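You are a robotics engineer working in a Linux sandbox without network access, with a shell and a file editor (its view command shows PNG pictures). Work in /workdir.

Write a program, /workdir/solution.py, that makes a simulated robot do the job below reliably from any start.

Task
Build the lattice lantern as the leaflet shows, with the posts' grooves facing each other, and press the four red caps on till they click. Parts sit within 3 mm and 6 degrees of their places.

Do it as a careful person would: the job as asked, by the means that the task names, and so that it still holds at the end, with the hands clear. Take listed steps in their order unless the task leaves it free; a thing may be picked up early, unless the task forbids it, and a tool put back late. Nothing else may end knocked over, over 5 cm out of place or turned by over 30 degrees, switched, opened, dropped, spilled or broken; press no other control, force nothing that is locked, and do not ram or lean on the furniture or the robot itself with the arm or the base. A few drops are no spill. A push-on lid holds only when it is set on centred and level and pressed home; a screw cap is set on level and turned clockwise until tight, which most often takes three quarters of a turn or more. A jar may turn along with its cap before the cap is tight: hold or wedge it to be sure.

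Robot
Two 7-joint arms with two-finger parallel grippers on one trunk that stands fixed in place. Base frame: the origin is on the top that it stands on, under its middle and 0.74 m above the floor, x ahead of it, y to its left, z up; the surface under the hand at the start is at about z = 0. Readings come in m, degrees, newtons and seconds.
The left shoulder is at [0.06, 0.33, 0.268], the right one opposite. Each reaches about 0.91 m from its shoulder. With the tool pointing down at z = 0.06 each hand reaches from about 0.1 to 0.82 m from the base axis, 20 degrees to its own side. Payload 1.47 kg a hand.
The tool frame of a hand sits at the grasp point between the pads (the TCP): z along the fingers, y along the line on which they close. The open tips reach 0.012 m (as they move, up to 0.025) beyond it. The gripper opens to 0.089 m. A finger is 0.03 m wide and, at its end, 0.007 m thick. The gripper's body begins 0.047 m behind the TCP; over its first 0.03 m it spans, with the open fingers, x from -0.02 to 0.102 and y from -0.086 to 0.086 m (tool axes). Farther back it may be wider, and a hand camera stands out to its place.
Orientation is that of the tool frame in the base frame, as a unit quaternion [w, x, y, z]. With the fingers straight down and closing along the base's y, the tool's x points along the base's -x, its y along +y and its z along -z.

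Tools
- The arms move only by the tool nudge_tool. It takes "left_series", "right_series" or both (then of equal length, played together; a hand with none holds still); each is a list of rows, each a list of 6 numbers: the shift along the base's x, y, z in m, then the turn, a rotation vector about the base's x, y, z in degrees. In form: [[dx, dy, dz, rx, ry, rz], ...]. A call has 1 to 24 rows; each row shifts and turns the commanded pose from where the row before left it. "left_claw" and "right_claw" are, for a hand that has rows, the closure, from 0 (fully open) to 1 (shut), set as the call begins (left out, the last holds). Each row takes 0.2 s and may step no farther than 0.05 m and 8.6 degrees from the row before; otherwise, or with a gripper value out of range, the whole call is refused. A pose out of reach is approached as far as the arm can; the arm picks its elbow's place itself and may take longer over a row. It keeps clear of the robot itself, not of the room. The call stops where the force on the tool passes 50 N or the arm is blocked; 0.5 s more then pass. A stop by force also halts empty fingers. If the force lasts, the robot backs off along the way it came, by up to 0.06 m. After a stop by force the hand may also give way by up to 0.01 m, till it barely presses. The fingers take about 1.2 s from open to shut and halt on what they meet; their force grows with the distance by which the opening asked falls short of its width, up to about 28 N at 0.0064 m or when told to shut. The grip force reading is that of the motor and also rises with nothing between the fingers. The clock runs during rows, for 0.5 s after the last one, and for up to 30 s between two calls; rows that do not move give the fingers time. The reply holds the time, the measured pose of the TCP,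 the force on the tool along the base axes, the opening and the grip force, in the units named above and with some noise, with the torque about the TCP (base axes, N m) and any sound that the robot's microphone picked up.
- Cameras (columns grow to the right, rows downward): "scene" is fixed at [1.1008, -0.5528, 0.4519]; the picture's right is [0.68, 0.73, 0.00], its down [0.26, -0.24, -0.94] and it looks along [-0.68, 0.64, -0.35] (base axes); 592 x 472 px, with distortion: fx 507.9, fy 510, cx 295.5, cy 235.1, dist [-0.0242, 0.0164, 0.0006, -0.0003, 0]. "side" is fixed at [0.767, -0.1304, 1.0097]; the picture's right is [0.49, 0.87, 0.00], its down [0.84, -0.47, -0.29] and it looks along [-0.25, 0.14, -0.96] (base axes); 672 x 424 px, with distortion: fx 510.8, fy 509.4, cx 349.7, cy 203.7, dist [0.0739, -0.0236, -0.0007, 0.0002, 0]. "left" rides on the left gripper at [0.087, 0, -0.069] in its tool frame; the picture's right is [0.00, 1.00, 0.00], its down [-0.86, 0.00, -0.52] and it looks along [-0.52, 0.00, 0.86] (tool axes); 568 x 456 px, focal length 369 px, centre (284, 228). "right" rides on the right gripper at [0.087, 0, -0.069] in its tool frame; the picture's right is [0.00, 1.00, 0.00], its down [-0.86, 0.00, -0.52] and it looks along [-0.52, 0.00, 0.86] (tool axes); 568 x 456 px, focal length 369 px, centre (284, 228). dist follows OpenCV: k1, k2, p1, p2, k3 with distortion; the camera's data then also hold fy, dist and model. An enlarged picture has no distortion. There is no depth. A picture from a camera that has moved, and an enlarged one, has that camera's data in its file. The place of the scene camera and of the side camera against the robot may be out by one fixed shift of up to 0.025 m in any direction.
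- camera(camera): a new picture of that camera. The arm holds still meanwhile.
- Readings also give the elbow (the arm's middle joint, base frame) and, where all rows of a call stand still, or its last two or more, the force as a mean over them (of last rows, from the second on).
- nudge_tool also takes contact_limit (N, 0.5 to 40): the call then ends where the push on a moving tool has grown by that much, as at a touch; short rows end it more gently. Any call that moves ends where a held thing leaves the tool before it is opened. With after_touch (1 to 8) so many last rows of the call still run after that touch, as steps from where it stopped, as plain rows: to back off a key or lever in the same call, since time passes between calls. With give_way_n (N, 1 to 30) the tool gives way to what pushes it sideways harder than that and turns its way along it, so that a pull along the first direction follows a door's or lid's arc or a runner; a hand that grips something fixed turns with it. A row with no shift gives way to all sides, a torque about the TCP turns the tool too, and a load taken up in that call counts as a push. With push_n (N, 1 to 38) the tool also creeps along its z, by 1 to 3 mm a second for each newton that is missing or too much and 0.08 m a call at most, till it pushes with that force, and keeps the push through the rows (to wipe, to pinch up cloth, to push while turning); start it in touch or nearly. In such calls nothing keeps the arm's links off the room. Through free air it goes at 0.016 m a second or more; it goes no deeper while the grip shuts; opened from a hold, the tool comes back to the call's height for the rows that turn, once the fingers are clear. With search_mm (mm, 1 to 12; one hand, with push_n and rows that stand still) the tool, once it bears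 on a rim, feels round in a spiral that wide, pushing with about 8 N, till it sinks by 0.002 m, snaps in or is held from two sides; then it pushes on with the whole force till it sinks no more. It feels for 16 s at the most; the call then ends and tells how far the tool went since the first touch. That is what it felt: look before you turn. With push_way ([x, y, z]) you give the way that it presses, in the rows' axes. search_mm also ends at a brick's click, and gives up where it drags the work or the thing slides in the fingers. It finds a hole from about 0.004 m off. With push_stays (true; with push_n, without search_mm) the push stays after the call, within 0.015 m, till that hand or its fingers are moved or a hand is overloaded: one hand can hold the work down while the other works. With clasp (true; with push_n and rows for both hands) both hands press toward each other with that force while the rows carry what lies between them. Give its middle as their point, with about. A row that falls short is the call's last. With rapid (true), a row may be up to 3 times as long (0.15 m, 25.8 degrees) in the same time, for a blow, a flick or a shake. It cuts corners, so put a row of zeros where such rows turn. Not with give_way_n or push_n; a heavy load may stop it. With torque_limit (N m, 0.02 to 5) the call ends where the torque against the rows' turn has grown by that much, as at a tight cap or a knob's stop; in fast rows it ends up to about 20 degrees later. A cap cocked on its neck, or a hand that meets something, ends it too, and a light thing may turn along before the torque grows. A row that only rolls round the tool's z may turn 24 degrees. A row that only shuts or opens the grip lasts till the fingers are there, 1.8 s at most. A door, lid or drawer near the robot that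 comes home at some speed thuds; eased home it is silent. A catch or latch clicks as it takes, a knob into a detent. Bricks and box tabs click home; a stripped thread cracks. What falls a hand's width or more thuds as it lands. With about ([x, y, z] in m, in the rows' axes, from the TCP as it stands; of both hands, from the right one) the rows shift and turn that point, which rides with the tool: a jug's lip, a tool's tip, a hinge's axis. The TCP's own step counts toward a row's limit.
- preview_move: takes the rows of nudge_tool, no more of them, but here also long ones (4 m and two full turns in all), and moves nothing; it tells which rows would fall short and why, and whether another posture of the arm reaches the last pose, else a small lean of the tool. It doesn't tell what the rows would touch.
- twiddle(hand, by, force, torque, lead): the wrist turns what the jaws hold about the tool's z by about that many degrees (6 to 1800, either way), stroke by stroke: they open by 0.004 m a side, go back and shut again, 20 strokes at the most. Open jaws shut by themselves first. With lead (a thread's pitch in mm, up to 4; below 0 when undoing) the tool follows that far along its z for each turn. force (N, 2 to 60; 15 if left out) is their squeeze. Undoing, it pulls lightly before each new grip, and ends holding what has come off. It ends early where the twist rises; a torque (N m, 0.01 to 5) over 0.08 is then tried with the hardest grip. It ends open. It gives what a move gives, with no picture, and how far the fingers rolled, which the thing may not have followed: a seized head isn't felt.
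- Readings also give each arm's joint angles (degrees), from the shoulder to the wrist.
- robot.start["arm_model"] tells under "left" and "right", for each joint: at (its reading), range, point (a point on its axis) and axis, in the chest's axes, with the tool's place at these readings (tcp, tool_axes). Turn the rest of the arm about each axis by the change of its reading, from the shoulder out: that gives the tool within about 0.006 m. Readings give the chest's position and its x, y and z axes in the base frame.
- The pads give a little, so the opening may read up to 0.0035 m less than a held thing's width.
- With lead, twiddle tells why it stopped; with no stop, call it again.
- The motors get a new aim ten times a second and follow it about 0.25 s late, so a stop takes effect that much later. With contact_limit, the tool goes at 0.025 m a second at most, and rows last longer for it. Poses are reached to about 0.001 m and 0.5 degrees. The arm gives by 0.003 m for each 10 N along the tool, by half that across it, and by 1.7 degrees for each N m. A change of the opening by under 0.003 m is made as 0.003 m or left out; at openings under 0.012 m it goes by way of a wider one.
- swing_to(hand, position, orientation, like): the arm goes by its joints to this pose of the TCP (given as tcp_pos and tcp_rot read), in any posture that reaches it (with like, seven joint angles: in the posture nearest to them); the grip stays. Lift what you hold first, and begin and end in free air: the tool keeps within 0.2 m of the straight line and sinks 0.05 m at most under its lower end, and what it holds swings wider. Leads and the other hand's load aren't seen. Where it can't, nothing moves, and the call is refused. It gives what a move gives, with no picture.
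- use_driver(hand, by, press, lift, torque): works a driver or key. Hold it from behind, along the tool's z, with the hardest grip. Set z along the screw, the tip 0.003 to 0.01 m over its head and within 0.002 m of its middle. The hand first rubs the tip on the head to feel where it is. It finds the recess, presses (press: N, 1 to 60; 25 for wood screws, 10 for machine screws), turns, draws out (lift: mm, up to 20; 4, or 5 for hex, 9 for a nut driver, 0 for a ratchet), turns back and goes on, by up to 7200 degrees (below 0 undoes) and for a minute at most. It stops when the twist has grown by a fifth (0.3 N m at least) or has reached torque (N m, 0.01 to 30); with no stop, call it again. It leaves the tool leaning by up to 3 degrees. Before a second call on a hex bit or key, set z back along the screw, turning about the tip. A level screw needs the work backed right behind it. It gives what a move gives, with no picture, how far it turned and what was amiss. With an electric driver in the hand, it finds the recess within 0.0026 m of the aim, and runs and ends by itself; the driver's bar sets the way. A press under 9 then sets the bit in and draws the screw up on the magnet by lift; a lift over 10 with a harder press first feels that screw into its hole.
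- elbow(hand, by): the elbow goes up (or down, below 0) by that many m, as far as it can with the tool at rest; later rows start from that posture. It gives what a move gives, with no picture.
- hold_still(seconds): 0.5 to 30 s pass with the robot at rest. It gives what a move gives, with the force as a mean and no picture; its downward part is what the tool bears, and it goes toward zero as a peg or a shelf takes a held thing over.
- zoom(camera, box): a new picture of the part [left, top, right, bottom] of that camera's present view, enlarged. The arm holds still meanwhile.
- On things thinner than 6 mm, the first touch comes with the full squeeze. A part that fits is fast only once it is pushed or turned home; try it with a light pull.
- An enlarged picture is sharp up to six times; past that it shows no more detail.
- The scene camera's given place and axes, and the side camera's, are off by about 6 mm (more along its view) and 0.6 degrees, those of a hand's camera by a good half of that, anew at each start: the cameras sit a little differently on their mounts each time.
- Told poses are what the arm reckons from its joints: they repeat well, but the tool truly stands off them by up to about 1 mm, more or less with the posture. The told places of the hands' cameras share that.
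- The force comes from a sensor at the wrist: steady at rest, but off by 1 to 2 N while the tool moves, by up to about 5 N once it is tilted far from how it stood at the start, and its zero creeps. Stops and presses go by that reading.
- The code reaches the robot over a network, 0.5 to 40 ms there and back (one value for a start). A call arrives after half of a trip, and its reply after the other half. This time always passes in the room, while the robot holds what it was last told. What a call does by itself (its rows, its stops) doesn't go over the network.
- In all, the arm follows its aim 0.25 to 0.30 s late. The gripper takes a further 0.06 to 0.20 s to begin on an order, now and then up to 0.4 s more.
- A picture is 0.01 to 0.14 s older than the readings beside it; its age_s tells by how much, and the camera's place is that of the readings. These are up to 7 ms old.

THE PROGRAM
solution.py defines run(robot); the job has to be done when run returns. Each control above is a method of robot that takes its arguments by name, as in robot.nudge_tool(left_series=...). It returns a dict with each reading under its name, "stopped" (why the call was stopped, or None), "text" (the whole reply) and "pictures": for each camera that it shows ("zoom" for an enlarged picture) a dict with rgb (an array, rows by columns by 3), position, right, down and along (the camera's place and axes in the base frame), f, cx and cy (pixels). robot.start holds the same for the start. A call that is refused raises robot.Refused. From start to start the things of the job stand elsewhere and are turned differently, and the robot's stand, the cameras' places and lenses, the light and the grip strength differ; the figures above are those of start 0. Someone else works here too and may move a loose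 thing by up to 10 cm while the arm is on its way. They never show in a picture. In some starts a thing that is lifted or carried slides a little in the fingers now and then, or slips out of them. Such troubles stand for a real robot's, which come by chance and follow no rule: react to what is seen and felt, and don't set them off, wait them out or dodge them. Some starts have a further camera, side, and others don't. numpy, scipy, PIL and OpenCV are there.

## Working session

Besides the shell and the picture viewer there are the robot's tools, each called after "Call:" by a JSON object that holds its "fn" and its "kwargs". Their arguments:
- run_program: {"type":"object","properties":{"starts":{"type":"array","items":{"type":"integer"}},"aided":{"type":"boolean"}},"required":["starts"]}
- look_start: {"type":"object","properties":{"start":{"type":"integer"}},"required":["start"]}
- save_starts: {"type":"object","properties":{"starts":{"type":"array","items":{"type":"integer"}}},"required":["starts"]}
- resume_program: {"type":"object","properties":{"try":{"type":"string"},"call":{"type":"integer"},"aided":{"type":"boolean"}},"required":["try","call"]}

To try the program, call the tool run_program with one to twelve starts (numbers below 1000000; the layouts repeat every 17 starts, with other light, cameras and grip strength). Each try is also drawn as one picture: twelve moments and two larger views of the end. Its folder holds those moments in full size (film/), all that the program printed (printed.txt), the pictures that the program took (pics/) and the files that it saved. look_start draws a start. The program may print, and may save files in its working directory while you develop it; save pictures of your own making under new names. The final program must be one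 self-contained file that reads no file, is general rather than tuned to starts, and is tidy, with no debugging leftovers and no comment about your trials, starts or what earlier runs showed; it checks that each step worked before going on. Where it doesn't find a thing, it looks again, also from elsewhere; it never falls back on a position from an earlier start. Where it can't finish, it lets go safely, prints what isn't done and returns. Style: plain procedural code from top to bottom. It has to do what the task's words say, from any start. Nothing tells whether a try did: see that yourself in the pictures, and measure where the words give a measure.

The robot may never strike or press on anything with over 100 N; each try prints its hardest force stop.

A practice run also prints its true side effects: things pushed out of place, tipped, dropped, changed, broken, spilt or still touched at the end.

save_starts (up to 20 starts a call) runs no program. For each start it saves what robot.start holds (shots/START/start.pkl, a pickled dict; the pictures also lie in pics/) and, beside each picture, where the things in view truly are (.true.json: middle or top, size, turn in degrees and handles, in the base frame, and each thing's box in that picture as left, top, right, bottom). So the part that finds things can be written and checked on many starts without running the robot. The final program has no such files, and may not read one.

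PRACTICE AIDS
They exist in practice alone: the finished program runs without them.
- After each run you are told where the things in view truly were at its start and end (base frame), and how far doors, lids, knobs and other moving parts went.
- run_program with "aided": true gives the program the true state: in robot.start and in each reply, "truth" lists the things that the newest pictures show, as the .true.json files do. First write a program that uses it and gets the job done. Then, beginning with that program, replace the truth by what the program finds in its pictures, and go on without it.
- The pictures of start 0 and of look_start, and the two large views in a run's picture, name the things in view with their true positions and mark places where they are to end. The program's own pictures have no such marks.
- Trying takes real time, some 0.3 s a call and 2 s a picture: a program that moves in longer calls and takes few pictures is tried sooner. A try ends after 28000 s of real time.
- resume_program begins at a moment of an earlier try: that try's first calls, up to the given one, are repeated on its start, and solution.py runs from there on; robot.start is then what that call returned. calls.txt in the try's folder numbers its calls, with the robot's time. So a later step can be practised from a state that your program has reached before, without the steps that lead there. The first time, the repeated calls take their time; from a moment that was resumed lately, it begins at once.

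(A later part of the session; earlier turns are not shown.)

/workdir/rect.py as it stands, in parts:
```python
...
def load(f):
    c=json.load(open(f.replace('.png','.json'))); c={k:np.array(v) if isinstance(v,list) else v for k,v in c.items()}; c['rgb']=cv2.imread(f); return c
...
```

```bash
cd /workdir && ls -la . src runs v
```

```text
.:
total 64
drwxr-xr-x  8 agent agent 4096 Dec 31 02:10 .
drwxr-xr-x 22 root  root  4096 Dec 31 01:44 ..
-rw-r--r--  1 agent agent 2370 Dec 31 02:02 dev2.py
-rw-r--r--  1 agent agent 2337 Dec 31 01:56 devlib.py
-rw-r--r--  1 agent agent  403 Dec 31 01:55 mont.py
drwxr-xr-x  2 agent agent 4096 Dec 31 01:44 pics
-rw-r--r--  1 agent agent 2325 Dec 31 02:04 rect.py
drwxr-xr-x 17 agent agent 4096 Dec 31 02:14 runs
drwxr-xr-x 19 agent agent 4096 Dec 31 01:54 shots
-rw-r--r--  1 agent agent 8638 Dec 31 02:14 solution.py
drwxr-xr-x  2 agent agent 4096 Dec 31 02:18 src
drwxr-xr-x  3 agent agent 4096 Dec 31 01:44 start0
drwxr-xr-x  2 agent agent 4096 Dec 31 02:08 v

runs:
total 68
drwxr-xr-x 17 agent agent 4096 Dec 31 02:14 .
drwxr-xr-x  8 agent agent 4096 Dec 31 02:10 ..
drwxr-xr-x  4 agent agent 4096 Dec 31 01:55 002_start1
drwxr-xr-x  4 agent agent 4096 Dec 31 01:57 003_start1
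drwxr-xr-x  4 agent agent 4096 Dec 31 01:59 004_start1
drwxr-xr-x  4 agent agent 4096 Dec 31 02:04 005_start1
drwxr-xr-x  4 agent agent 4096 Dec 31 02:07 006_start1
drwxr-xr-x  4 agent agent 4096 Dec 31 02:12 007_start17
drwxr-xr-x  4 agent agent 4096 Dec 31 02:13 007_start20
drwxr-xr-x  4 agent agent 4096 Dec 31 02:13 007_start21
drwxr-xr-x  4 agent agent 4096 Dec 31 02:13 007_start24
drwxr-xr-x  4 agent agent 4096 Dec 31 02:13 007_start25
drwxr-xr-x  4 agent agent 4096 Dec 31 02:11 007_start27
drwxr-xr-x  4 agent agent 4096 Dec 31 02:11 007_start29
drwxr-xr-x  4 agent agent 4096 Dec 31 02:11 007_start30
drwxr-xr-x  4 agent agent 4096 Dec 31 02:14 008_start1
drwxr-xr-x  4 agent agent 4096 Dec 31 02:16 009_start1

src:
total 40
drwxr-xr-x 2 agent agent 4096 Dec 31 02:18 .
drwxr-xr-x 8 agent agent 4096 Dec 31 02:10 ..
-rw-r--r-- 1 agent agent  509 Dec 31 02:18 00_head.py
-rw-r--r-- 1 agent agent 5225 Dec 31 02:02 10_kin.py
-rw-r--r-- 1 agent agent 7348 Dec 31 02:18 20_shapes.py
-rw-r--r-- 1 agent agent 9252 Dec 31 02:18 30_fit.py

v:
total 16576
drwxr-xr-x 2 agent agent    4096 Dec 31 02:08 .
drwxr-xr-x 8 agent agent    4096 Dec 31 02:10 ..
-rw-r--r-- 1 agent agent 1382955 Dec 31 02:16 a.png
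-rw-r--r-- 1 agent agent 1929025 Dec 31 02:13 b.png
-rw-r--r-- 1 agent agent 3487751 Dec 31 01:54 scene0.png
-rw-r--r-- 1 agent agent 3240070 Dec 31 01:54 scene1.png
-rw-r--r-- 1 agent agent 3743358 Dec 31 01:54 side0.png
-rw-r--r-- 1 agent agent 3170523 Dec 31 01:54 side1.png
```

```bash
cd /workdir && for f in src/*.py; do echo "#### $f"; cat $f; done
```

```text
#### src/00_head.py
"""Builds the lattice lantern of the leaflet with two arms and their hand cameras."""
import cv2
import numpy as np
from numpy.linalg import inv, norm
from scipy.optimize import least_squares
from scipy.spatial import ConvexHull
from scipy.spatial.transform import Rotation

HANDS = ("left", "right")
ELBOW_STRAIGHT = 26       # joint 4 reads about this with the arm stretched out
ARMS = {}                 # hand -> kinematic model
SHAPES = {}
NOW = {}                  # the robot and its newest readings


#### src/10_kin.py
# ---------------------------------------------------------------- poses (4 x 4 matrices, metres, degrees)

def unit(v):
    v = np.asarray(v, float)
    return v / np.maximum(np.linalg.norm(v, axis=-1, keepdims=True), 1e-12)


def shift(x=0.0, y=0.0, z=0.0):
    pose = np.eye(4)
    pose[:3, 3] = x, y, z
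    return pose


def turn(axis, degrees):
    pose = np.eye(4)
    axis = np.eye(3)["xyz".index(axis)] if isinstance(axis, str) else unit(axis)
    pose[:3, :3] = Rotation.from_rotvec(axis * np.radians(degrees)).as_matrix()
    return pose


def twist(step):
    """The pose that shifts by step[:3] and turns by the rotation vector step[3:] (radians)."""
    pose = shift(*step[:3])
    pose[:3, :3] = Rotation.from_rotvec(step[3:]).as_matrix()
    return pose


def untwist(pose):
    return np.r_[pose[:3, 3], Rotation.from_matrix(pose[:3, :3]).as_rotvec()]


def carry(pose, points):
    return np.asarray(points, float) @ pose[:3, :3].T + pose[:3, 3]


def gap(a, b):
    """Distance and angle between two poses."""
    step = untwist(inv(a) @ b)
    return norm(step[:3]), np.degrees(norm(step[3:]))


def heading(pose):
    return np.degrees(np.arctan2(pose[1, 0], pose[0, 0]))


def pointing(yaw, pitch=0.0):
    """Fingers down and the camera looking towards yaw; a pitch above 0 lifts the camera over the fingers."""
    return turn("z", yaw) @ turn("y", 180 + pitch)


# ---------------------------------------------------------------- the arms' kinematics

def chain(arm, joints):
    """For each row of joint angles: the motions of the seven links, then the tool's pose."""
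    angles = np.radians(np.atleast_2d(joints) - arm["at"])
    links = np.empty((len(angles), 8, 4, 4))
    pose = np.eye(4)
    for j, cross in enumerate(arm["cross"]):
        a = angles[:, j, None, None]
        pose = pose @ (np.eye(4) + np.sin(a) * cross + (1 - np.cos(a)) * (cross @ cross))
        links[:, j] = pose
    links[:, 7] = pose @ arm["tool"]
    return links


def read_arm(start, hand):
    """The arm's model in the base frame, restated for all joints at zero."""
    told = start["arm_model"][hand]
    chest = shift(*start["chest position"])
    chest[:3, :3] = np.transpose(start["chest axes"])
    tool = shift(*told["tcp"])
    tool[:3, :3] = Rotation.from_matrix(np.transpose(told["tool_axes"])).as_matrix()
    arm = dict(at=np.array(told["at"]), range=np.array(told["range"]), tool=chest @ tool,
               point=carry(chest, told["point"]), axis=unit(told["axis"]) @ chest[:3, :3].T)
    for restate in (True, False):
        arm["cross"] = np.zeros((7, 4, 4))
        arm["cross"][:, :3, :3] = np.cross(np.eye(3), arm["axis"][:, None])
        arm["cross"][:, :3, 3] = np.cross(arm["point"], arm["axis"])
        if restate:
            links = chain(arm, np.zeros(7))[0]
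            arm.update(at=np.zeros(7), tool=links[7],
                       point=np.array([carry(links[j], arm["point"][j]) for j in range(7)]),
                       axis=np.array([links[j, :3, :3] @ arm["axis"][j] for j in range(7)]))
    return arm


def solve_arm(hand, poses, seeds=None):
    """Elbow-up joint angles for each tool pose, and the degrees left to the nearest limit (below 0: no reach)."""
    arm = ARMS[hand]
    poses = np.reshape(poses, (-1, 4, 4))
    if seeds is None:
        wrist = poses[:, :3, 3] - 0.25 * poses[:, :3, 2] - arm["point"][0]
        joints = np.tile([0.0, 10, 0, 100, 0, 80, 0], (len(poses), 1))
        joints[:, 0] = np.degrees(np.arctan2(wrist[:, 1], wrist[:, 0])) * arm["axis"][0, 2]
        rest = np.swapaxes(chain(arm, joints)[:, 7], 1, 2)[:, :3, :3] @ poses[:, :3, :3]
        roll = np.arctan2(rest[:, 1, 0] - rest[:, 0, 1], rest[:, 0, 0] + rest[:, 1, 1])
        joints[:, 6] = np.degrees(roll) * np.sign(arm["axis"][6] @ arm["tool"][:3, 2])
    else:
        joints = np.array(np.broadcast_to(seeds, (len(poses), 7)), float)
    free = [0, 1, 3, 4, 5, 6]
    open_ = np.arange(len(poses))
    for _ in range(25):
        links = chain(arm, joints[open_])
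        tool, goal = links[:, 7], poses[open_]
        error = np.c_[goal[:, :3, 3] - tool[:, :3, 3],
                      0.3 * Rotation.from_matrix(goal[:, :3, :3] @ np.swapaxes(tool[:, :3, :3], 1, 2)).as_rotvec()]
        far = norm(error, axis=1) > 1e-4
        open_, links, error = open_[far], links[far], error[far]
        if not len(open_):
            break
        axes = np.einsum("njab,jb->nja", links[:, :7, :3, :3], arm["axis"])
        points = np.einsum("njab,jb->nja", links[:, :7, :3, :3], arm["point"]) + links[:, :7, :3, 3]
        slopes = np.concatenate([np.cross(axes, links[:, 7:, :3, 3] - points), 0.3 * axes], axis=2)[:, free]
        step = np.linalg.solve(slopes @ np.swapaxes(slopes, 1, 2) + 1e-4 * np.eye(6), slopes @ error[..., None])[..., 0]
        step *= np.minimum(1, 0.35 / np.abs(step).max(axis=1, keepdims=True))
        joints[np.ix_(open_, free)] += np.degrees(step)
    if seeds is None:
        joints = (joints + 180) % 360 - 180
    room = np.minimum(joints - arm["range"][:, 0], arm["range"][:, 1] - joints).min(axis=1)
    room = np.minimum(room, np.minimum(joints[:, 3] - ELBOW_STRAIGHT, np.abs(joints[:, 5]) - 8))
    room[open_] = -1
    return joints, room

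#### src/20_shapes.py
# ---------------------------------------------------------------- shapes of the parts (given in mm)

def square(hx, hy=None, x=0, y=0):
    return np.array([[1, 1], [-1, 1], [-1, -1], [1, -1]]) * [hx, hy or hx] + [x, y]


def disc(r, x=0, y=0):
    a = np.arange(32) * np.pi / 16
    return np.c_[x + r * np.cos(a), y + r * np.sin(a)]


def loft(*levels):
    """Rings of corners (height, outline), from the bottom up."""
    return np.array([np.c_[ring, np.full(len(ring), z)] for z, ring in levels], float) / 1000


def prism(ring, bottom, top):
    return loft((bottom, ring), (top, ring))


def lathe(*profile):
    return loft(*[(z, disc(r)) for z, r in profile])


def edges(rings, skip=()):
    """Rows of (start, end, the two faces' normals); a clockwise outline is a hole. Skips the rings named."""
    ahead = np.roll(rings, -1, axis=1)
    sides = unit(np.cross(ahead[:-1] - rings[:-1], rings[1:] - rings[:-1]))
    up = np.broadcast_to([0.0, 0, 1], rings[:1].shape)
    faces = np.concatenate([-up, sides, up])
    level = np.stack([rings, ahead, faces[:-1], faces[1:]], axis=2)
    upright = np.stack([rings[:-1], rings[1:], np.roll(sides, 1, axis=1), sides], axis=2)
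    return np.concatenate([np.delete(level, list(skip), axis=0), upright]).reshape(-1, 4, 3)


def rim(ring, bottom, top, level=1):
    """The edge of a hole's mouth: at its top (level 1) or bottom (0)."""
    return edges(prism(ring[::-1], bottom, top), skip=[1 - level])[:len(ring)]


def hull(corners):
    """The planes (normal, offset) that bound a convex body."""
    return np.unique(ConvexHull(corners.reshape(-1, 3)).equations.round(6) + 0.0, axis=0)


def skin(rings, spacing):
    """Points all over a convex loft."""
    corners = rings.reshape(-1, 3)
    points = []
    for a, b, c in corners[ConvexHull(corners).simplices]:
        n = int(max(norm(b - a), norm(c - a), norm(c - b)) / spacing * 2) + 1
        i, j = np.triu_indices(n + 1)
        points.append(a + np.outer(i / n, b - a) + np.outer(1 - j / n, c - a))
    points = np.concatenate([corners] + points)
    return points[np.unique(np.round(points / spacing), axis=0, return_index=True)[1]]


def shape(bodies, lines=None, rounding=0.0, colour=None):
    """A part: convex bodies that hide and block things, and points along the edges that a camera sees."""
    lines = np.concatenate([edges(b) for b in bodies] if lines is None else lines)
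    length = norm(lines[:, 1] - lines[:, 0], axis=1)
    count = np.ceil(length / max(0.001, length.max() / 100)).astype(int)
    line = np.repeat(np.arange(len(lines)), count)
    part_way = np.concatenate([(np.arange(n) + 0.5) / n for n in count])
    corners = np.concatenate([b.reshape(-1, 3) for b in bodies])
    middle = (corners.min(axis=0) + corners.max(axis=0)) / 2
    return dict(point=lines[line, 0] + part_way[:, None] * (lines[line, 1] - lines[line, 0]),
                way=((lines[:, 1] - lines[:, 0]) / count[:, None])[line], faces=lines[line, 2:],
                sharp=np.einsum("ij,ij->i", lines[line, 2], lines[line, 3]) < 0.8,
                rounding=rounding / 1000, colour=colour, bodies=bodies, corners=corners, middle=middle,
                radius=norm(corners - middle, axis=1).max(),
                hulls=[hull(b[:, ::2] if b.shape[1] > 16 else b) for b in bodies],
                skin=np.concatenate([skin(b, max(0.004, length.max() / 30)) for b in bodies]))


def make_shapes():
    corners = square(54)
    base, peg = prism(square(76), 0, 24), lathe((24, 5), (32.5, 5), (34, 3.9))
    bars = [prism(square(*b), 0, 10) for b in ((76, 21, 0, 55), (76, 21, 0, -55), (21, 34, 55, 0), (21, 34, -55, 0))]
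    section = np.array([[10, 10], [3.7, 10], [3.7, 5], [-3.7, 5], [-3.7, 10], [-10, 10],
                        [-10, -10], [10, -10], [10, -3.7], [5, -3.7], [5, 3.7], [10, 3.7]])
    tenon = loft((-18, square(3.7)), (-15.5, square(5)), (0, square(5)))
    pin = lathe((117, 4), (137, 4), (140, 2.4))
    plan = np.array([[48.5, 3], [43.7, 3], [43.7, 6.4], [-43.7, 6.4], [-43.7, 3], [-48.5, 3]])
    bowl, foot = lathe((3, 19.8), (11.5, 25.4), (24, 25.4)), lathe((0, 19.8), (3, 19.8))
    wax, flame = lathe((0, 17.8), (1.5, 19), (31, 19), (32, 18)), lathe((32, 3.3), (37, 4.5), (49, 0.8))
    collar = lathe((0, 9.3), (1.8, 10.2), (13, 10.2), (15, 8.3))
    dome = lathe((15, 8.3), (18, 8.9), (21, 7.8), (25, 5.3), (27, 2.5), (27.5, 0.8))
    plug = loft((0, square(31.3)), (2.5, square(33.3)), (8, square(33.3)))
    hip = loft((8, square(39)), (12, square(39)), (23.2, square(11)))
    neck, knob = lathe((23.2, 7), (28, 7)), lathe((28, 7), (30, 10.4), (41.5, 10.4), (45, 6))
    board = prism(square(1.5, 210, -1.5), 0, 298) @ turn("y", -31.5)[:3, :3].T
    return dict(
        base=shape([base, peg], [edges(base)] + [rim(square(5.25, 5.25, *c), 0, 24) for c in corners], 0.4, "oak"),
        frame=shape(bars, [edges(prism(square(76), 0, 10)), rim(square(34), 0, 10), rim(square(34), 0, 10, 0)]
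                    + [rim(disc(4.75, *c), 0, 10) for c in corners], 0.4, "oak"),
        post=shape([prism(square(10), 0, 117), tenon, pin],
                   [edges(prism(section, 0, 117)), edges(tenon, [1, 2]), edges(pin, [0, 1])], 0.4, "walnut"),
        panel=shape([prism(square(48.5, 3), 0, 97)], None, 0.5, "cherry"),
        rail=shape([prism(square(43.7, 6.4), 0, 20), prism(square(48.5, 3), 0, 20)],
                   [edges(prism(np.r_[plan, -plan], 0, 20))], 0.7, "maple"),
        cup=shape([bowl, foot], [edges(bowl, [0]), edges(foot, [1]), rim(disc(19.8), 0, 24)], 0.4, "red"),
        candle=shape([wax, flame], [edges(wax), edges(flame, [0, 1])], 0.0, "white"),
        cap=shape([collar, dome], [edges(collar, [1, 2]), edges(dome, range(6)), rim(disc(4.5), 0, 9, 0)], 0.0, "red"),
        roof=shape([hip, plug, neck, knob], [edges(hip), edges(plug, [1, 2]), edges(knob, [0, 1, 2, 3])], 0.0, "walnut"),
        leaflet=shape([board], [edges(prism(square(1.5, 210, -1.5), 0, 298)) @ turn("y", -31.5)[:3, :3].T], 0.0, "white"))


def finger_tip(width):
    """How far the finger tips reach beyond the TCP at this opening."""
    return np.sqrt(0.0547 ** 2 - (width / 2 - 0.01) ** 2) - 0.0297


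def hand_boxes(width):
    """The gripper at this opening as boxes (low corner, high corner) in the tool frame; the pads come first."""
    y, z = width / 2, finger_tip(width)
    sides = [([-0.016, y, z - 0.040], [0.016, y + 0.007, z]),
             ([-0.010, y, z - 0.040], [0.010, y + 0.0135, z - 0.009]),
             ([-0.014, y + 0.001, -0.050], [0.014, y + 0.022, z - 0.038]),
             ([-0.010, y + 0.001, -0.055], [0.010, y + 0.037, z - 0.050]),
             ([-0.008, 0.040, -0.090], [0.008, 0.054 + 0.74 * y, z - 0.060])]
    boxes = [box for low, high in sides
             for box in ((low, high), ([low[0], -high[1], low[2]], [high[0], -low[1], high[2]]))]
    return np.array(boxes + [([-0.029, -0.053, -0.085], [0.029, 0.053, -0.045]),
                             ([-0.039, -0.052, -0.190], [0.039, 0.052, -0.085]),
                             ([-0.058, -0.017, -0.120], [-0.030, 0.017, -0.075]),
                             ([0.071, -0.015, -0.098], [0.112, 0.015, -0.060]),
                             ([0.030, -0.006, -0.128], [0.090, 0.006, -0.085])])


def box_corners(boxes):
    pick = np.array(list(np.ndindex(2, 2, 2)))
    return boxes[:, pick, np.arange(3)]


#### src/30_fit.py
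# ---------------------------------------------------------------- fitting a part's edges to pictures

def project(view, points):
    """Pixels (column, row) and depths of points."""
    local = (points - view["pose"][:3, 3]) @ view["pose"][:3, :3]
    depth = np.maximum(local[..., 2], 1e-3)
    return local[..., :2] / depth[..., None] * view["f"] + view["centre"], depth


def sample(image, pixels, outside=0):
    pixels = np.clip(pixels, -1e4, 1e4).astype(np.float32)
    flat = pixels.reshape(-1, 2)
    rows = np.pad(flat, ((0, -len(flat) % 1024), (0, 0))).reshape(-1, 1024, 2)
    values = cv2.remap(image, rows, None, cv2.INTER_LINEAR, borderValue=(outside,) * 4)
    return values.reshape((-1,) + image.shape[2:])[:len(flat)].reshape(pixels.shape[:-1] + image.shape[2:])


def hidden(eye, points, form, pose, margin):
    """Which points the body hides from the eye, when it is grown by margin."""
    eye, points = carry(inv(pose), eye), carry(inv(pose), points)
    ray = eye - points
    along = np.clip(np.einsum("ij,ij->i", form["middle"] - points, ray) / (ray ** 2).sum(axis=1), 0, 1)
    near = np.flatnonzero(norm(points + along[:, None] * ray - form["middle"], axis=1) < form["radius"] + 0.002)
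    result = np.zeros(len(points), bool)
    for planes in form["hulls"] if len(near) else []:
        slope = ray[near] @ planes[:, :3].T
        at = (margin - points[near] @ planes[:, :3].T - planes[:, 3]) / np.where(np.abs(slope) < 1e-9, 1e-9, slope)
        enter = np.where(slope <= -1e-9, at, 0).max(axis=1)
        result[near] |= np.maximum(enter, 0) < np.where(slope > -1e-9, at, 1).min(axis=1)
    return result


def visible_edges(view, items, others, most=400):
    """Evenly spread edge points that this view sees: places, outward normals in the picture, and which are outlines."""
    eye = view["pose"][:3, 3]
    found = []
    for number, (kind, pose) in enumerate(items):
        form = SHAPES[kind]
        sight = unit(carry(inv(pose), eye) - form["point"])
        front = np.einsum("ijk,ik->ij", form["faces"], sight) > 0
        outline = front[:, 0] != front[:, 1]
        use = outline | (form["sharp"] & front[:, 0])
        way, sight, outline, faces = form["way"][use], sight[use], outline[use], form["faces"][use]
        across = unit(np.cross(way, sight))
        out = faces.sum(axis=1)
        across *= np.where(np.einsum("ij,ij->i", across, out) < 0, -1, 1)[:, None]
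        inset = out / (1 + np.maximum(np.einsum("ij,ij->i", faces[:, 0], faces[:, 1]), 0))[:, None]
        points = form["point"][use] + form["rounding"] * (np.where(outline[:, None], across, unit(out)) - inset)
        turned = pose[:3, :3].T
        found.append(np.c_[carry(pose, points), way @ turned, across @ turned, outline, np.full(len(way), number),
                           carry(pose, form["point"][use])])
    found = np.concatenate(found)
    pixels, depth = project(view, found[:, :3])
    keep = (depth > 0.03) & (sample(view["clear"], pixels) > 0.99)
    found, pixels = found[keep], pixels[keep]
    way = project(view, found[:, :3] + found[:, 3:6])[0] - pixels
    run = np.cumsum(norm(way, axis=1))
    keep = np.diff(run // max(3.0, run[-1] / most), prepend=-1) > 0 if len(run) else []
    found, pixels, way = found[keep], pixels[keep], way[keep]
    keep = np.ones(len(found), bool)
    for kind, pose in items:
        keep &= ~hidden(eye, found[:, 11:], SHAPES[kind], pose, -0.00015)
    for kind, pose in others:
        keep &= ~hidden(eye, found[:, 11:] + 0.002 * unit(eye - found[:, 11:]), SHAPES[kind], pose, 0.0007)
    found, pixels, way = found[keep], pixels[keep], unit(way[keep])
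    normal = way[:, ::-1] * [1, -1]
    outward = project(view, found[:, :3] + 1e-4 * found[:, 6:9])[0] - pixels
    normal *= np.where(np.einsum("ij,ij->i", normal, outward) < 0, -1, 1)[:, None]
    return found[:, :3], pixels, normal, found[:, 9] > 0, found[:, 10].astype(int)


def edge_evidence(view, items, others, pivot, reach):
    """For each visible edge point: how it moves with the pose, and the colour steps found across it."""
    points, pixels, normal, outline, item = visible_edges(view, items, others)
    if not len(points):
        return None
    depth = project(view, points)[1]
    pull = np.c_[normal * view["f"], -np.einsum("ij,ij->i", normal, pixels - view["centre"])] / depth[:, None]
    pull = pull @ view["pose"][:3, :3].T @ pivot[:3, :3]
    slopes = np.c_[pull, np.cross(carry(inv(pivot), points), pull)]
    line = pixels[:, None] + np.arange(-reach - 2, reach + 3)[:, None] * normal[:, None]
    beside = normal[:, None, ::-1] * [1, -1]
    colours = sum(sample(view["image"], line + k * beside) for k in (-2, -1, 0, 1, 2)) / 5
    step = norm(colours[:, 2:] - colours[:, :-2], axis=2) / (colours[:, 1:-1].mean(axis=2) + 40)
    before, here, after = step[:, :-2], step[:, 1:-1], step[:, 2:]
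    peak = (here > before) & (here >= after) & (here > 0.035) & (sample(view["clear"], line[:, 2:-2]) > 0.99)
    strength = peak * here / (here + 0.1)
    for number, (kind, _) in enumerate(items):
        mine = outline & (item == number)
        if mine.any() and "classes" in view:
            match = sample(view["classes"][SHAPES[kind]["colour"]], line[mine])
            strength[mine] *= 0.6 + 0.4 * (match[:, :-4] - match[:, 4:])
    strength[~outline] *= 0.7
    offset = np.arange(-reach, reach + 1) + 0.5 * (after - before) / np.maximum(2 * here - before - after, 1e-6) * peak
    return slopes, strength, offset, outline, depth / view["f"]


def gather_evidence(views, items, others, pivot, reach):
    found = [edge_evidence(view, items, others + view.get("held", []), pivot, reach) for view in views]
    found = [f for f in found if f is not None]
    return [np.concatenate(column) for column in zip(*found)] if found else None


def search_step(slopes, strength, spread, offset, rng):
    """The step of the pose, within its spread, that lays most edge points on colour steps."""
    reach = strength.shape[1] // 2
    places = np.arange(-reach, reach + 1)
    rows = np.arange(len(slopes)) * len(places) + reach
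    best, scale = np.zeros((1, 6)), 1.0
    for _ in range(7):
        width = np.maximum(norm(slopes * spread, axis=1) * scale * 0.9, 1.5)
        ramp = places * 0.5 / width[:, None]
        smooth = np.maximum(np.maximum.accumulate(strength + ramp, axis=1) - ramp,
                            np.maximum.accumulate((strength - ramp)[:, ::-1], axis=1)[:, ::-1] + ramp)
        tries = np.r_[best, best[rng.integers(len(best), size=500)] + rng.normal(size=(500, 6)) * spread * scale]
        moved = np.rint(np.clip(tries @ slopes.T, -reach, reach)).astype(int)
        score = smooth.ravel()[moved + rows].mean(axis=1) - 0.004 * (((tries + offset) / spread) ** 2).sum(axis=1)
        best, scale = tries[np.argsort(-score)[:6]], scale * 0.6
    return best[0]


def fit(views, items, others, spread, pivot=None):
    """Moves the items (kind, pose) as one rigid thing, about a pivot, until their edges lie on the pictures' edges.

    spread is how far off they may be: three shifts in mm and three turns in degrees, in the pivot's axes.
    Returns the motion, the share of the outline that the pictures bear out, and the motion's information matrix.
    """
    if pivot is None:
        pivot = shift(*np.mean([carry(pose, SHAPES[kind]["middle"]) for kind, pose in items], axis=0))
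    spread = np.r_[np.array(spread[:3]) / 1000, np.radians(spread[3:])]
    rng = np.random.default_rng(0)
    state = np.eye(4)
    size = max(SHAPES[kind]["radius"] for kind, _ in items)
    scale = max(view["f"] / norm(view["pose"][:3, 3] - pivot[:3, 3]) for view in views)
    wide = int(np.clip(2.5 * scale * (spread[:3].max() + size * spread[3:].max()), 8, 90))
    for stage in range(5):
        motion = pivot @ state @ inv(pivot)
        evidence = gather_evidence(views, [(kind, motion @ pose) for kind, pose in items], others, pivot,
                                   (wide, max(wide // 2, 8), 5, 4, 4)[stage])
        if evidence is None or len(evidence[0]) < 12:
            return np.eye(4), 0.0, np.diag(spread ** -2.0)
        slopes, strength, offset, outline, pixel = evidence
        if stage < 2:
            some = slice(None, None, len(slopes) // 400 + 1)
            step = search_step(slopes[some], strength[some], spread * (1, 0.3)[stage], untwist(state) * (1, 0.3)[stage], rng)
        else:
            step, rows = np.zeros(6), np.arange(len(slopes))
            for _ in range(4):
                slack = np.maximum(0.00025 / pixel, 1.0) * (1.6, 1.1, 0.8)[stage - 2]
                miss = offset - (slopes @ step)[:, None]
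                weight = strength / (1 + (miss / slack[:, None]) ** 2) ** 2
                nearest = weight.argmax(axis=1)
                weight, miss = weight[rows, nearest], miss[rows, nearest]
                information = (slopes.T * weight) @ slopes + np.diag(spread ** -2.0)
                step += np.linalg.solve(information, slopes.T @ (weight * miss) - (untwist(state) + step) / spread ** 2)
        state = twist(step) @ state
    agreed = (weight > 0.04) & (np.abs(miss) < np.maximum(0.0005 / pixel, 1.2))
    return pivot @ state @ inv(pivot), (agreed & outline).sum() / (outline.sum() + 5), information
```

```bash
cd /workdir && cat dev2.py rect.py mont.py
```

```text
import pickle
LOG=[]
np.set_printoptions(precision=2,suppress=True,linewidth=200)
def init(robot):
    NOW.update(robot.start); NOW['robot']=robot
    for h in HANDS: ARMS[h]=read_arm(robot.start,h)
def call(name,**k):
    r=getattr(NOW['robot'],name)(**k); NOW.update(r); LOG.append((name,k,{a:b for a,b in NOW.items() if a!='robot'})); return r
def tool(h):
    q=NOW[h+'_tcp_rot']; T=shift(*NOW[h+'_tcp_pos']); T[:3,:3]=Rotation.from_quat([*q[1:],q[0]]).as_matrix(); return T
def rep(tag,h,T):
    A=tool(h); print(tag,h,'t',NOW['time_s'],'err',(A[:3,3]-T[:3,3])*1e3,np.degrees(Rotation.from_matrix(A[:3,:3]@T[:3,:3].T).as_rotvec()),'F',NOW[h+'_contact_force'],'q',NOW[h+'_joint angles'],NOW['stopped'] or '')
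def move(h,T,step=0.04,claw=None,v=False,**k):
    A=tool(h); d=T[:3,3]-A[:3,3]; w=np.degrees(Rotation.from_matrix(T[:3,:3]@A[:3,:3].T).as_rotvec())
    n=int(max(1,np.ceil(norm(d)/step),np.ceil(norm(w)/8)))
    rows=[[float(v) for v in np.r_[d,w]/n]]*n+[[0]*6]
    if claw is not None: k[h+'_claw']=claw
    for i in range(0,len(rows),24):
        r=call('nudge_tool',**{h+'_series':rows[i:i+24]},**k)
        if r['stopped']: break
    if v or r['stopped']: rep('move',h,T)
    return r
def swing(h,T,v=False):
    q,room=solve_arm(h,T); x=Rotation.from_matrix(T[:3,:3]).as_quat()
    try: r=call('swing_to',hand=h,position=T[:3,3].tolist(),orientation=[x[3],*x[:3].tolist()],like=q[0].tolist())
    except NOW['robot'].Refused as e: print('REFUSED',e,q,room); return
    if v or r['stopped']: rep('swing',h,T); print('   want',q[0],room)
    call('nudge_tool',**{h+'_series':[[0]*6]})
    if v: rep('  then',h,T)
def claw(h,c):
    r=call('nudge_tool',**{h+'_series':[[0]*6],h+'_claw':c}); print('claw',c,r[h+'_width'],r[h+'_grip_force'],r[h+'_contact_force']); return r
MOUNT=shift(0.087,0,-0.069); MOUNT[:3,:3]=np.array([[0,1,0],[-0.8554,0,-0.518],[-0.518,0,0.8554]]).T
def zoom(h,P,size):
    c=carry(inv(tool(h)@MOUNT),P); u=c[:2]/c[2]*369.1+[284,228]; s=max(48,size/2*369/c[2])
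    u=np.clip(u,[s,s*.8],[568-s,456-s*.8])
    return call('zoom',camera=h,box=[int(u[0]-s),int(u[1]-s*.8),int(u[0]+s),int(u[1]+s*.8)])
def aim(P,dist,yaw,pitch):
    T=pointing(yaw,pitch); T[:3,3]=np.array(P)-(T@MOUNT@shift(0,0,dist))[:3,3]; return T
def at(x,y,z,yaw=0,pitch=0): return shift(x,y,z)@pointing(yaw,pitch)
def dump(): pickle.dump(LOG,open('log.pkl','wb'))
import json,numpy as np,cv2,pickle
from scipy.spatial.transform import Rotation
def load(f):
    c=json.load(open(f.replace('.png','.json'))); c={k:np.array(v) if isinstance(v,list) else v for k,v in c.items()}; c['rgb']=cv2.imread(f); return c
def ray(c,u,v): return c['along']+c['right']*(u-c['cx'])/c['f']+c['down']*(v-c['cy'])/c['f']
def onz(c,u,v,z): r=ray(c,u,v); return c['position']+r*(z-c['position'][2])/r[2]
def proj(c,P):
    d=np.array(P)-c['position']; z=d@c['along']; return np.stack([c['cx']+c['f']*(d@c['right'])/z,c['cy']+c['f']*(d@c['down'])/z],-1)
def rect(c,O,ex,ey,xr,yr,ppm,tick=10,gamma=1):
    xs=np.arange(xr[0],xr[1],1/ppm); ys=np.arange(yr[1],yr[0],-1/ppm)
    P=np.array(O)+(xs[None,:,None]*np.array(ex)+ys[:,None,None]*np.array(ey))/1000
    u=proj(c,P).astype(np.float32); im=cv2.remap(c['rgb'],u[...,0],u[...,1],cv2.INTER_CUBIC)
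    im=(255*(im/255.)**gamma).astype(np.uint8); o=im.copy()
    for x in range(int(np.ceil(xr[0]/tick))*tick,int(xr[1]),tick):
        i=int(round((x-xr[0])*ppm)); cv2.line(o,(i,0),(i,len(im)),(0,255,255),1)
    for y in range(int(np.ceil(yr[0]/tick))*tick,int(yr[1]),tick):
        i=int(round((yr[1]-y)*ppm)); cv2.line(o,(0,i),(im.shape[1],i),(0,255,255),1)
    im=cv2.addWeighted(im,.72,o,.28,0)
    for x in range(int(np.ceil(xr[0]/tick))*tick,int(xr[1]),tick): cv2.putText(im,str(x),(int((x-xr[0])*ppm)+1,10),0,.35,(0,255,255))
    for y in range(int(np.ceil(yr[0]/tick))*tick,int(yr[1]),tick): cv2.putText(im,str(y),(0,int((yr[1]-y)*ppm)-1),0,.35,(0,255,255))
    return im
def shots(run):
    out=[]
    for n,k,r in pickle.load(open(run+'/log.pkl','rb')):
        if n in('zoom','camera'):
            c=dict(r['pictures']['zoom' if n=='zoom' else k['camera']]); c['rgb']=c['rgb'][...,::-1].copy()
            for h in('left','right'):
                q=r[h+'_tcp_rot']; T=np.eye(4); T[:3,3]=r[h+'_tcp_pos']; T[:3,:3]=Rotation.from_quat([*q[1:],q[0]]).as_matrix(); c[h+'T']=T; c[h+'w']=r[h+'_width']
            out.append(c)
    return out
def tile(ims,n,f):
    rows=[]
    for i in range(0,len(ims),n):
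        r=ims[i:i+n]; H=max(a.shape[0] for a in r); rows.append(np.hstack([np.pad(a,((0,H-a.shape[0]),(0,4),(0,0))) for a in r]))
    W=max(a.shape[1] for a in rows); cv2.imwrite(f,np.vstack([np.pad(a,((0,4),(0,W-a.shape[1]),(0,0))) for a in rows]))
import sys
from PIL import Image
out=sys.argv[1]; n=int(sys.argv[2]); sc=float(sys.argv[3]); fs=sys.argv[4:]
ims=[Image.open(f).convert('RGB') for f in fs]
ims=[i.resize((int(i.width*sc),int(i.height*sc)),Image.LANCZOS) for i in ims]
W=max(i.width for i in ims);H=max(i.height for i in ims)
M=Image.new('RGB',(W*n,H*((len(ims)+n-1)//n)))
for k,i in enumerate(ims): M.paste(i,(k%n*W,k//n*H))
M.save(out)
```

View /workdir/start0/pics/000_scene.png

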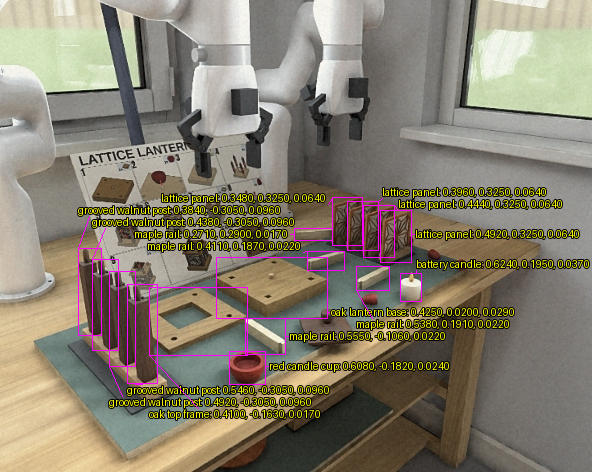

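```bash
cd /workdir && ls runs/007_start17 runs/007_start17/pics | head -60; python -c "
import pickle
L=pickle.load(open('runs/007_start17/log.pkl','rb'))
print(len(L))
for n,k,r in L[:8]: print(n,{a:b for a,b in k.items() if 'series' not in a}, list(r['pictures'].keys()), len(r.get('truth',[])))
r=L[-1][2]
print(r.keys())
for t in r['truth']: print(t)
"
```

```text
runs/007_start17:
calls.txt
film
film.png
log.pkl
pics
printed.txt
solution.py

runs/007_start17/pics:
000_left.json
000_left.png
000_right.json
000_right.png
000_scene.json
000_scene.png
000_side.json
000_side.png
011_left.json
011_left.png
014_left.json
014_left.png
018_left.json
018_left.png
021_left.json
021_left.png
025_left.json
025_left.png
028_left.json
028_left.png
032_left.json
032_left.png
035_left.json
035_left.png
043_right.json
043_right.png
047_right.json
047_right.png
050_right.json
050_right.png
054_right.json
054_right.png
057_right.json
057_right.png
061_right.json
061_right.png
065_right.json
065_right.png
069_right.json
069_right.png
073_scene.json
073_scene.png
61
nudge_tool {} [] 16
swing_to {'hand': 'left', 'position': [0.25, 0.44, 0.4], 'orientation': [np.float64(-3.061616997868384e-17), 0.8660254037844386, -0.5000000000000001, -5.3028761936245346e-17], 'like': [-30.023039278443292, -46.968285628489184, 0.0, 126.14108122104284, -0.0022603114755952447, 100.8352203431333, -90.02916288298015]} [] 16
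nudge_tool {} [] 16
nudge_tool {} [] 16
swing_to {'hand': 'right', 'position': [0.25, -0.44, 0.4], 'orientation': [np.float64(3.061616997868384e-17), 0.8660254037844386, 0.5000000000000001, -5.3028761936245346e-17], 'like': [-30.0850934970872, -46.95274182495629, 0.0, 126.13560379706144, -0.003940838556360404, 100.8184275305972, -90.08768989749557]} [] 16
nudge_tool {} [] 16
swing_to {'hand': 'left', 'position': [0.4325161636262452, 0.385, 0.3580519280551772], 'orientation': [np.float64(1.6363631093678696e-17), 0.9636304532086231, -5.900534750414267e-17, 0.2672383760782569], 'like': [-11.12569398739197, -43.81787916753251, 0.0, 143.96370773088984, 7.500541338094536, 49.58018471306528, -14.450382868593152]} [] 16
nudge_tool {} [] 16
dict_keys(['stopped', 'text', 'time_s', 'left_tcp_pos', 'left_tcp_rot', 'left_contact_force', 'left_moment', 'left_width', 'left_grip_force', 'left_joint angles', 'left_elbow', 'right_tcp_pos', 'right_tcp_rot', 'right_contact_force', 'right_moment', 'right_width', 'right_grip_force', 'right_joint angles', 'right_elbow', 'chest position', 'chest axes', 'truth', 'pictures', 'arm_model', 'left_mean force', 'right_mean force', "left joints allow a turn about the tool's z of", "right joints allow a turn about the tool's z of", 'taken'])
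{'name': 'oak lantern base', 'centre': [0.425, 0.02, 0.029], 'size': [0.152, 0.152, 0.034], 'yaw': 90.0, 'tilt': 0, 'foot_top_z': [0.012, 0.046]}
{'name': 'red candle cup', 'centre': [0.608, -0.182, 0.024], 'size': [0.051, 0.051, 0.024], 'yaw': 73.0, 'tilt': 0, 'foot_top_z': [0.012, 0.036]}
{'name': 'battery candle', 'centre': [0.624, 0.195, 0.037], 'size': [0.038, 0.038, 0.049], 'yaw': 99.0, 'tilt': 0, 'foot_top_z': [0.012, 0.061]}
{'name': 'grooved walnut post', 'centre': [0.546, -0.305, 0.096], 'size': [0.02, 0.02, 0.158], 'yaw': 90.0, 'tilt': 0, 'foot_top_z': [0.017, 0.175]}
{'name': 'lattice panel', 'centre': [0.492, 0.325, 0.064], 'size': [0.097, 0.006, 0.097], 'yaw': 90.0, 'tilt': 0, 'foot_top_z': [0.016, 0.113]}
{'name': 'maple rail', 'centre': [0.271, 0.29, 0.017], 'size': [0.097, 0.013, 0.02], 'yaw': -146.0, 'tilt': 10, 'foot_top_z': [-0.001, 0.035]}
{'name': 'grooved walnut post', 'centre': [0.492, -0.305, 0.096], 'size': [0.02, 0.02, 0.158], 'yaw': 90.0, 'tilt': 0, 'foot_top_z': [0.017, 0.175]}
{'name': 'lattice panel', 'centre': [0.444, 0.325, 0.064], 'size': [0.097, 0.006, 0.097], 'yaw': 90.0, 'tilt': 0, 'foot_top_z': [0.016, 0.113]}
{'name': 'maple rail', 'centre': [0.411, 0.187, 0.022], 'size': [0.097, 0.013, 0.02], 'yaw': 81.0, 'tilt': 0, 'foot_top_z': [0.012, 0.032]}
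{'name': 'grooved walnut post', 'centre': [0.438, -0.305, 0.096], 'size': [0.02, 0.02, 0.158], 'yaw': 90.0, 'tilt': 0, 'foot_top_z': [0.017, 0.175]}
{'name': 'lattice panel', 'centre': [0.396, 0.325, 0.064], 'size': [0.097, 0.006, 0.097], 'yaw': 90.0, 'tilt': 0, 'foot_top_z': [0.016, 0.113]}
{'name': 'maple rail', 'centre': [0.555, -0.106, 0.022], 'size': [0.097, 0.013, 0.02], 'yaw': 178.0, 'tilt': 0, 'foot_top_z': [0.012, 0.032]}
{'name': 'grooved walnut post', 'centre': [0.384, -0.305, 0.096], 'size': [0.02, 0.02, 0.158], 'yaw': 90.0, 'tilt': 0, 'foot_top_z': [0.017, 0.175]}
{'name': 'lattice panel', 'centre': [0.348, 0.325, 0.064], 'size': [0.097, 0.006, 0.097], 'yaw': 90.0, 'tilt': 0, 'foot_top_z': [0.016, 0.113]}
{'name': 'maple rail', 'centre': [0.538, 0.191, 0.022], 'size': [0.097, 0.013, 0.02], 'yaw': 92.0, 'tilt': 0, 'foot_top_z': [0.012, 0.032]}
{'name': 'oak top frame', 'centre': [0.41, -0.163, 0.017], 'size': [0.152, 0.152, 0.01], 'yaw': 90.0, 'tilt': 0, 'foot_top_z': [0.012, 0.022]}
```

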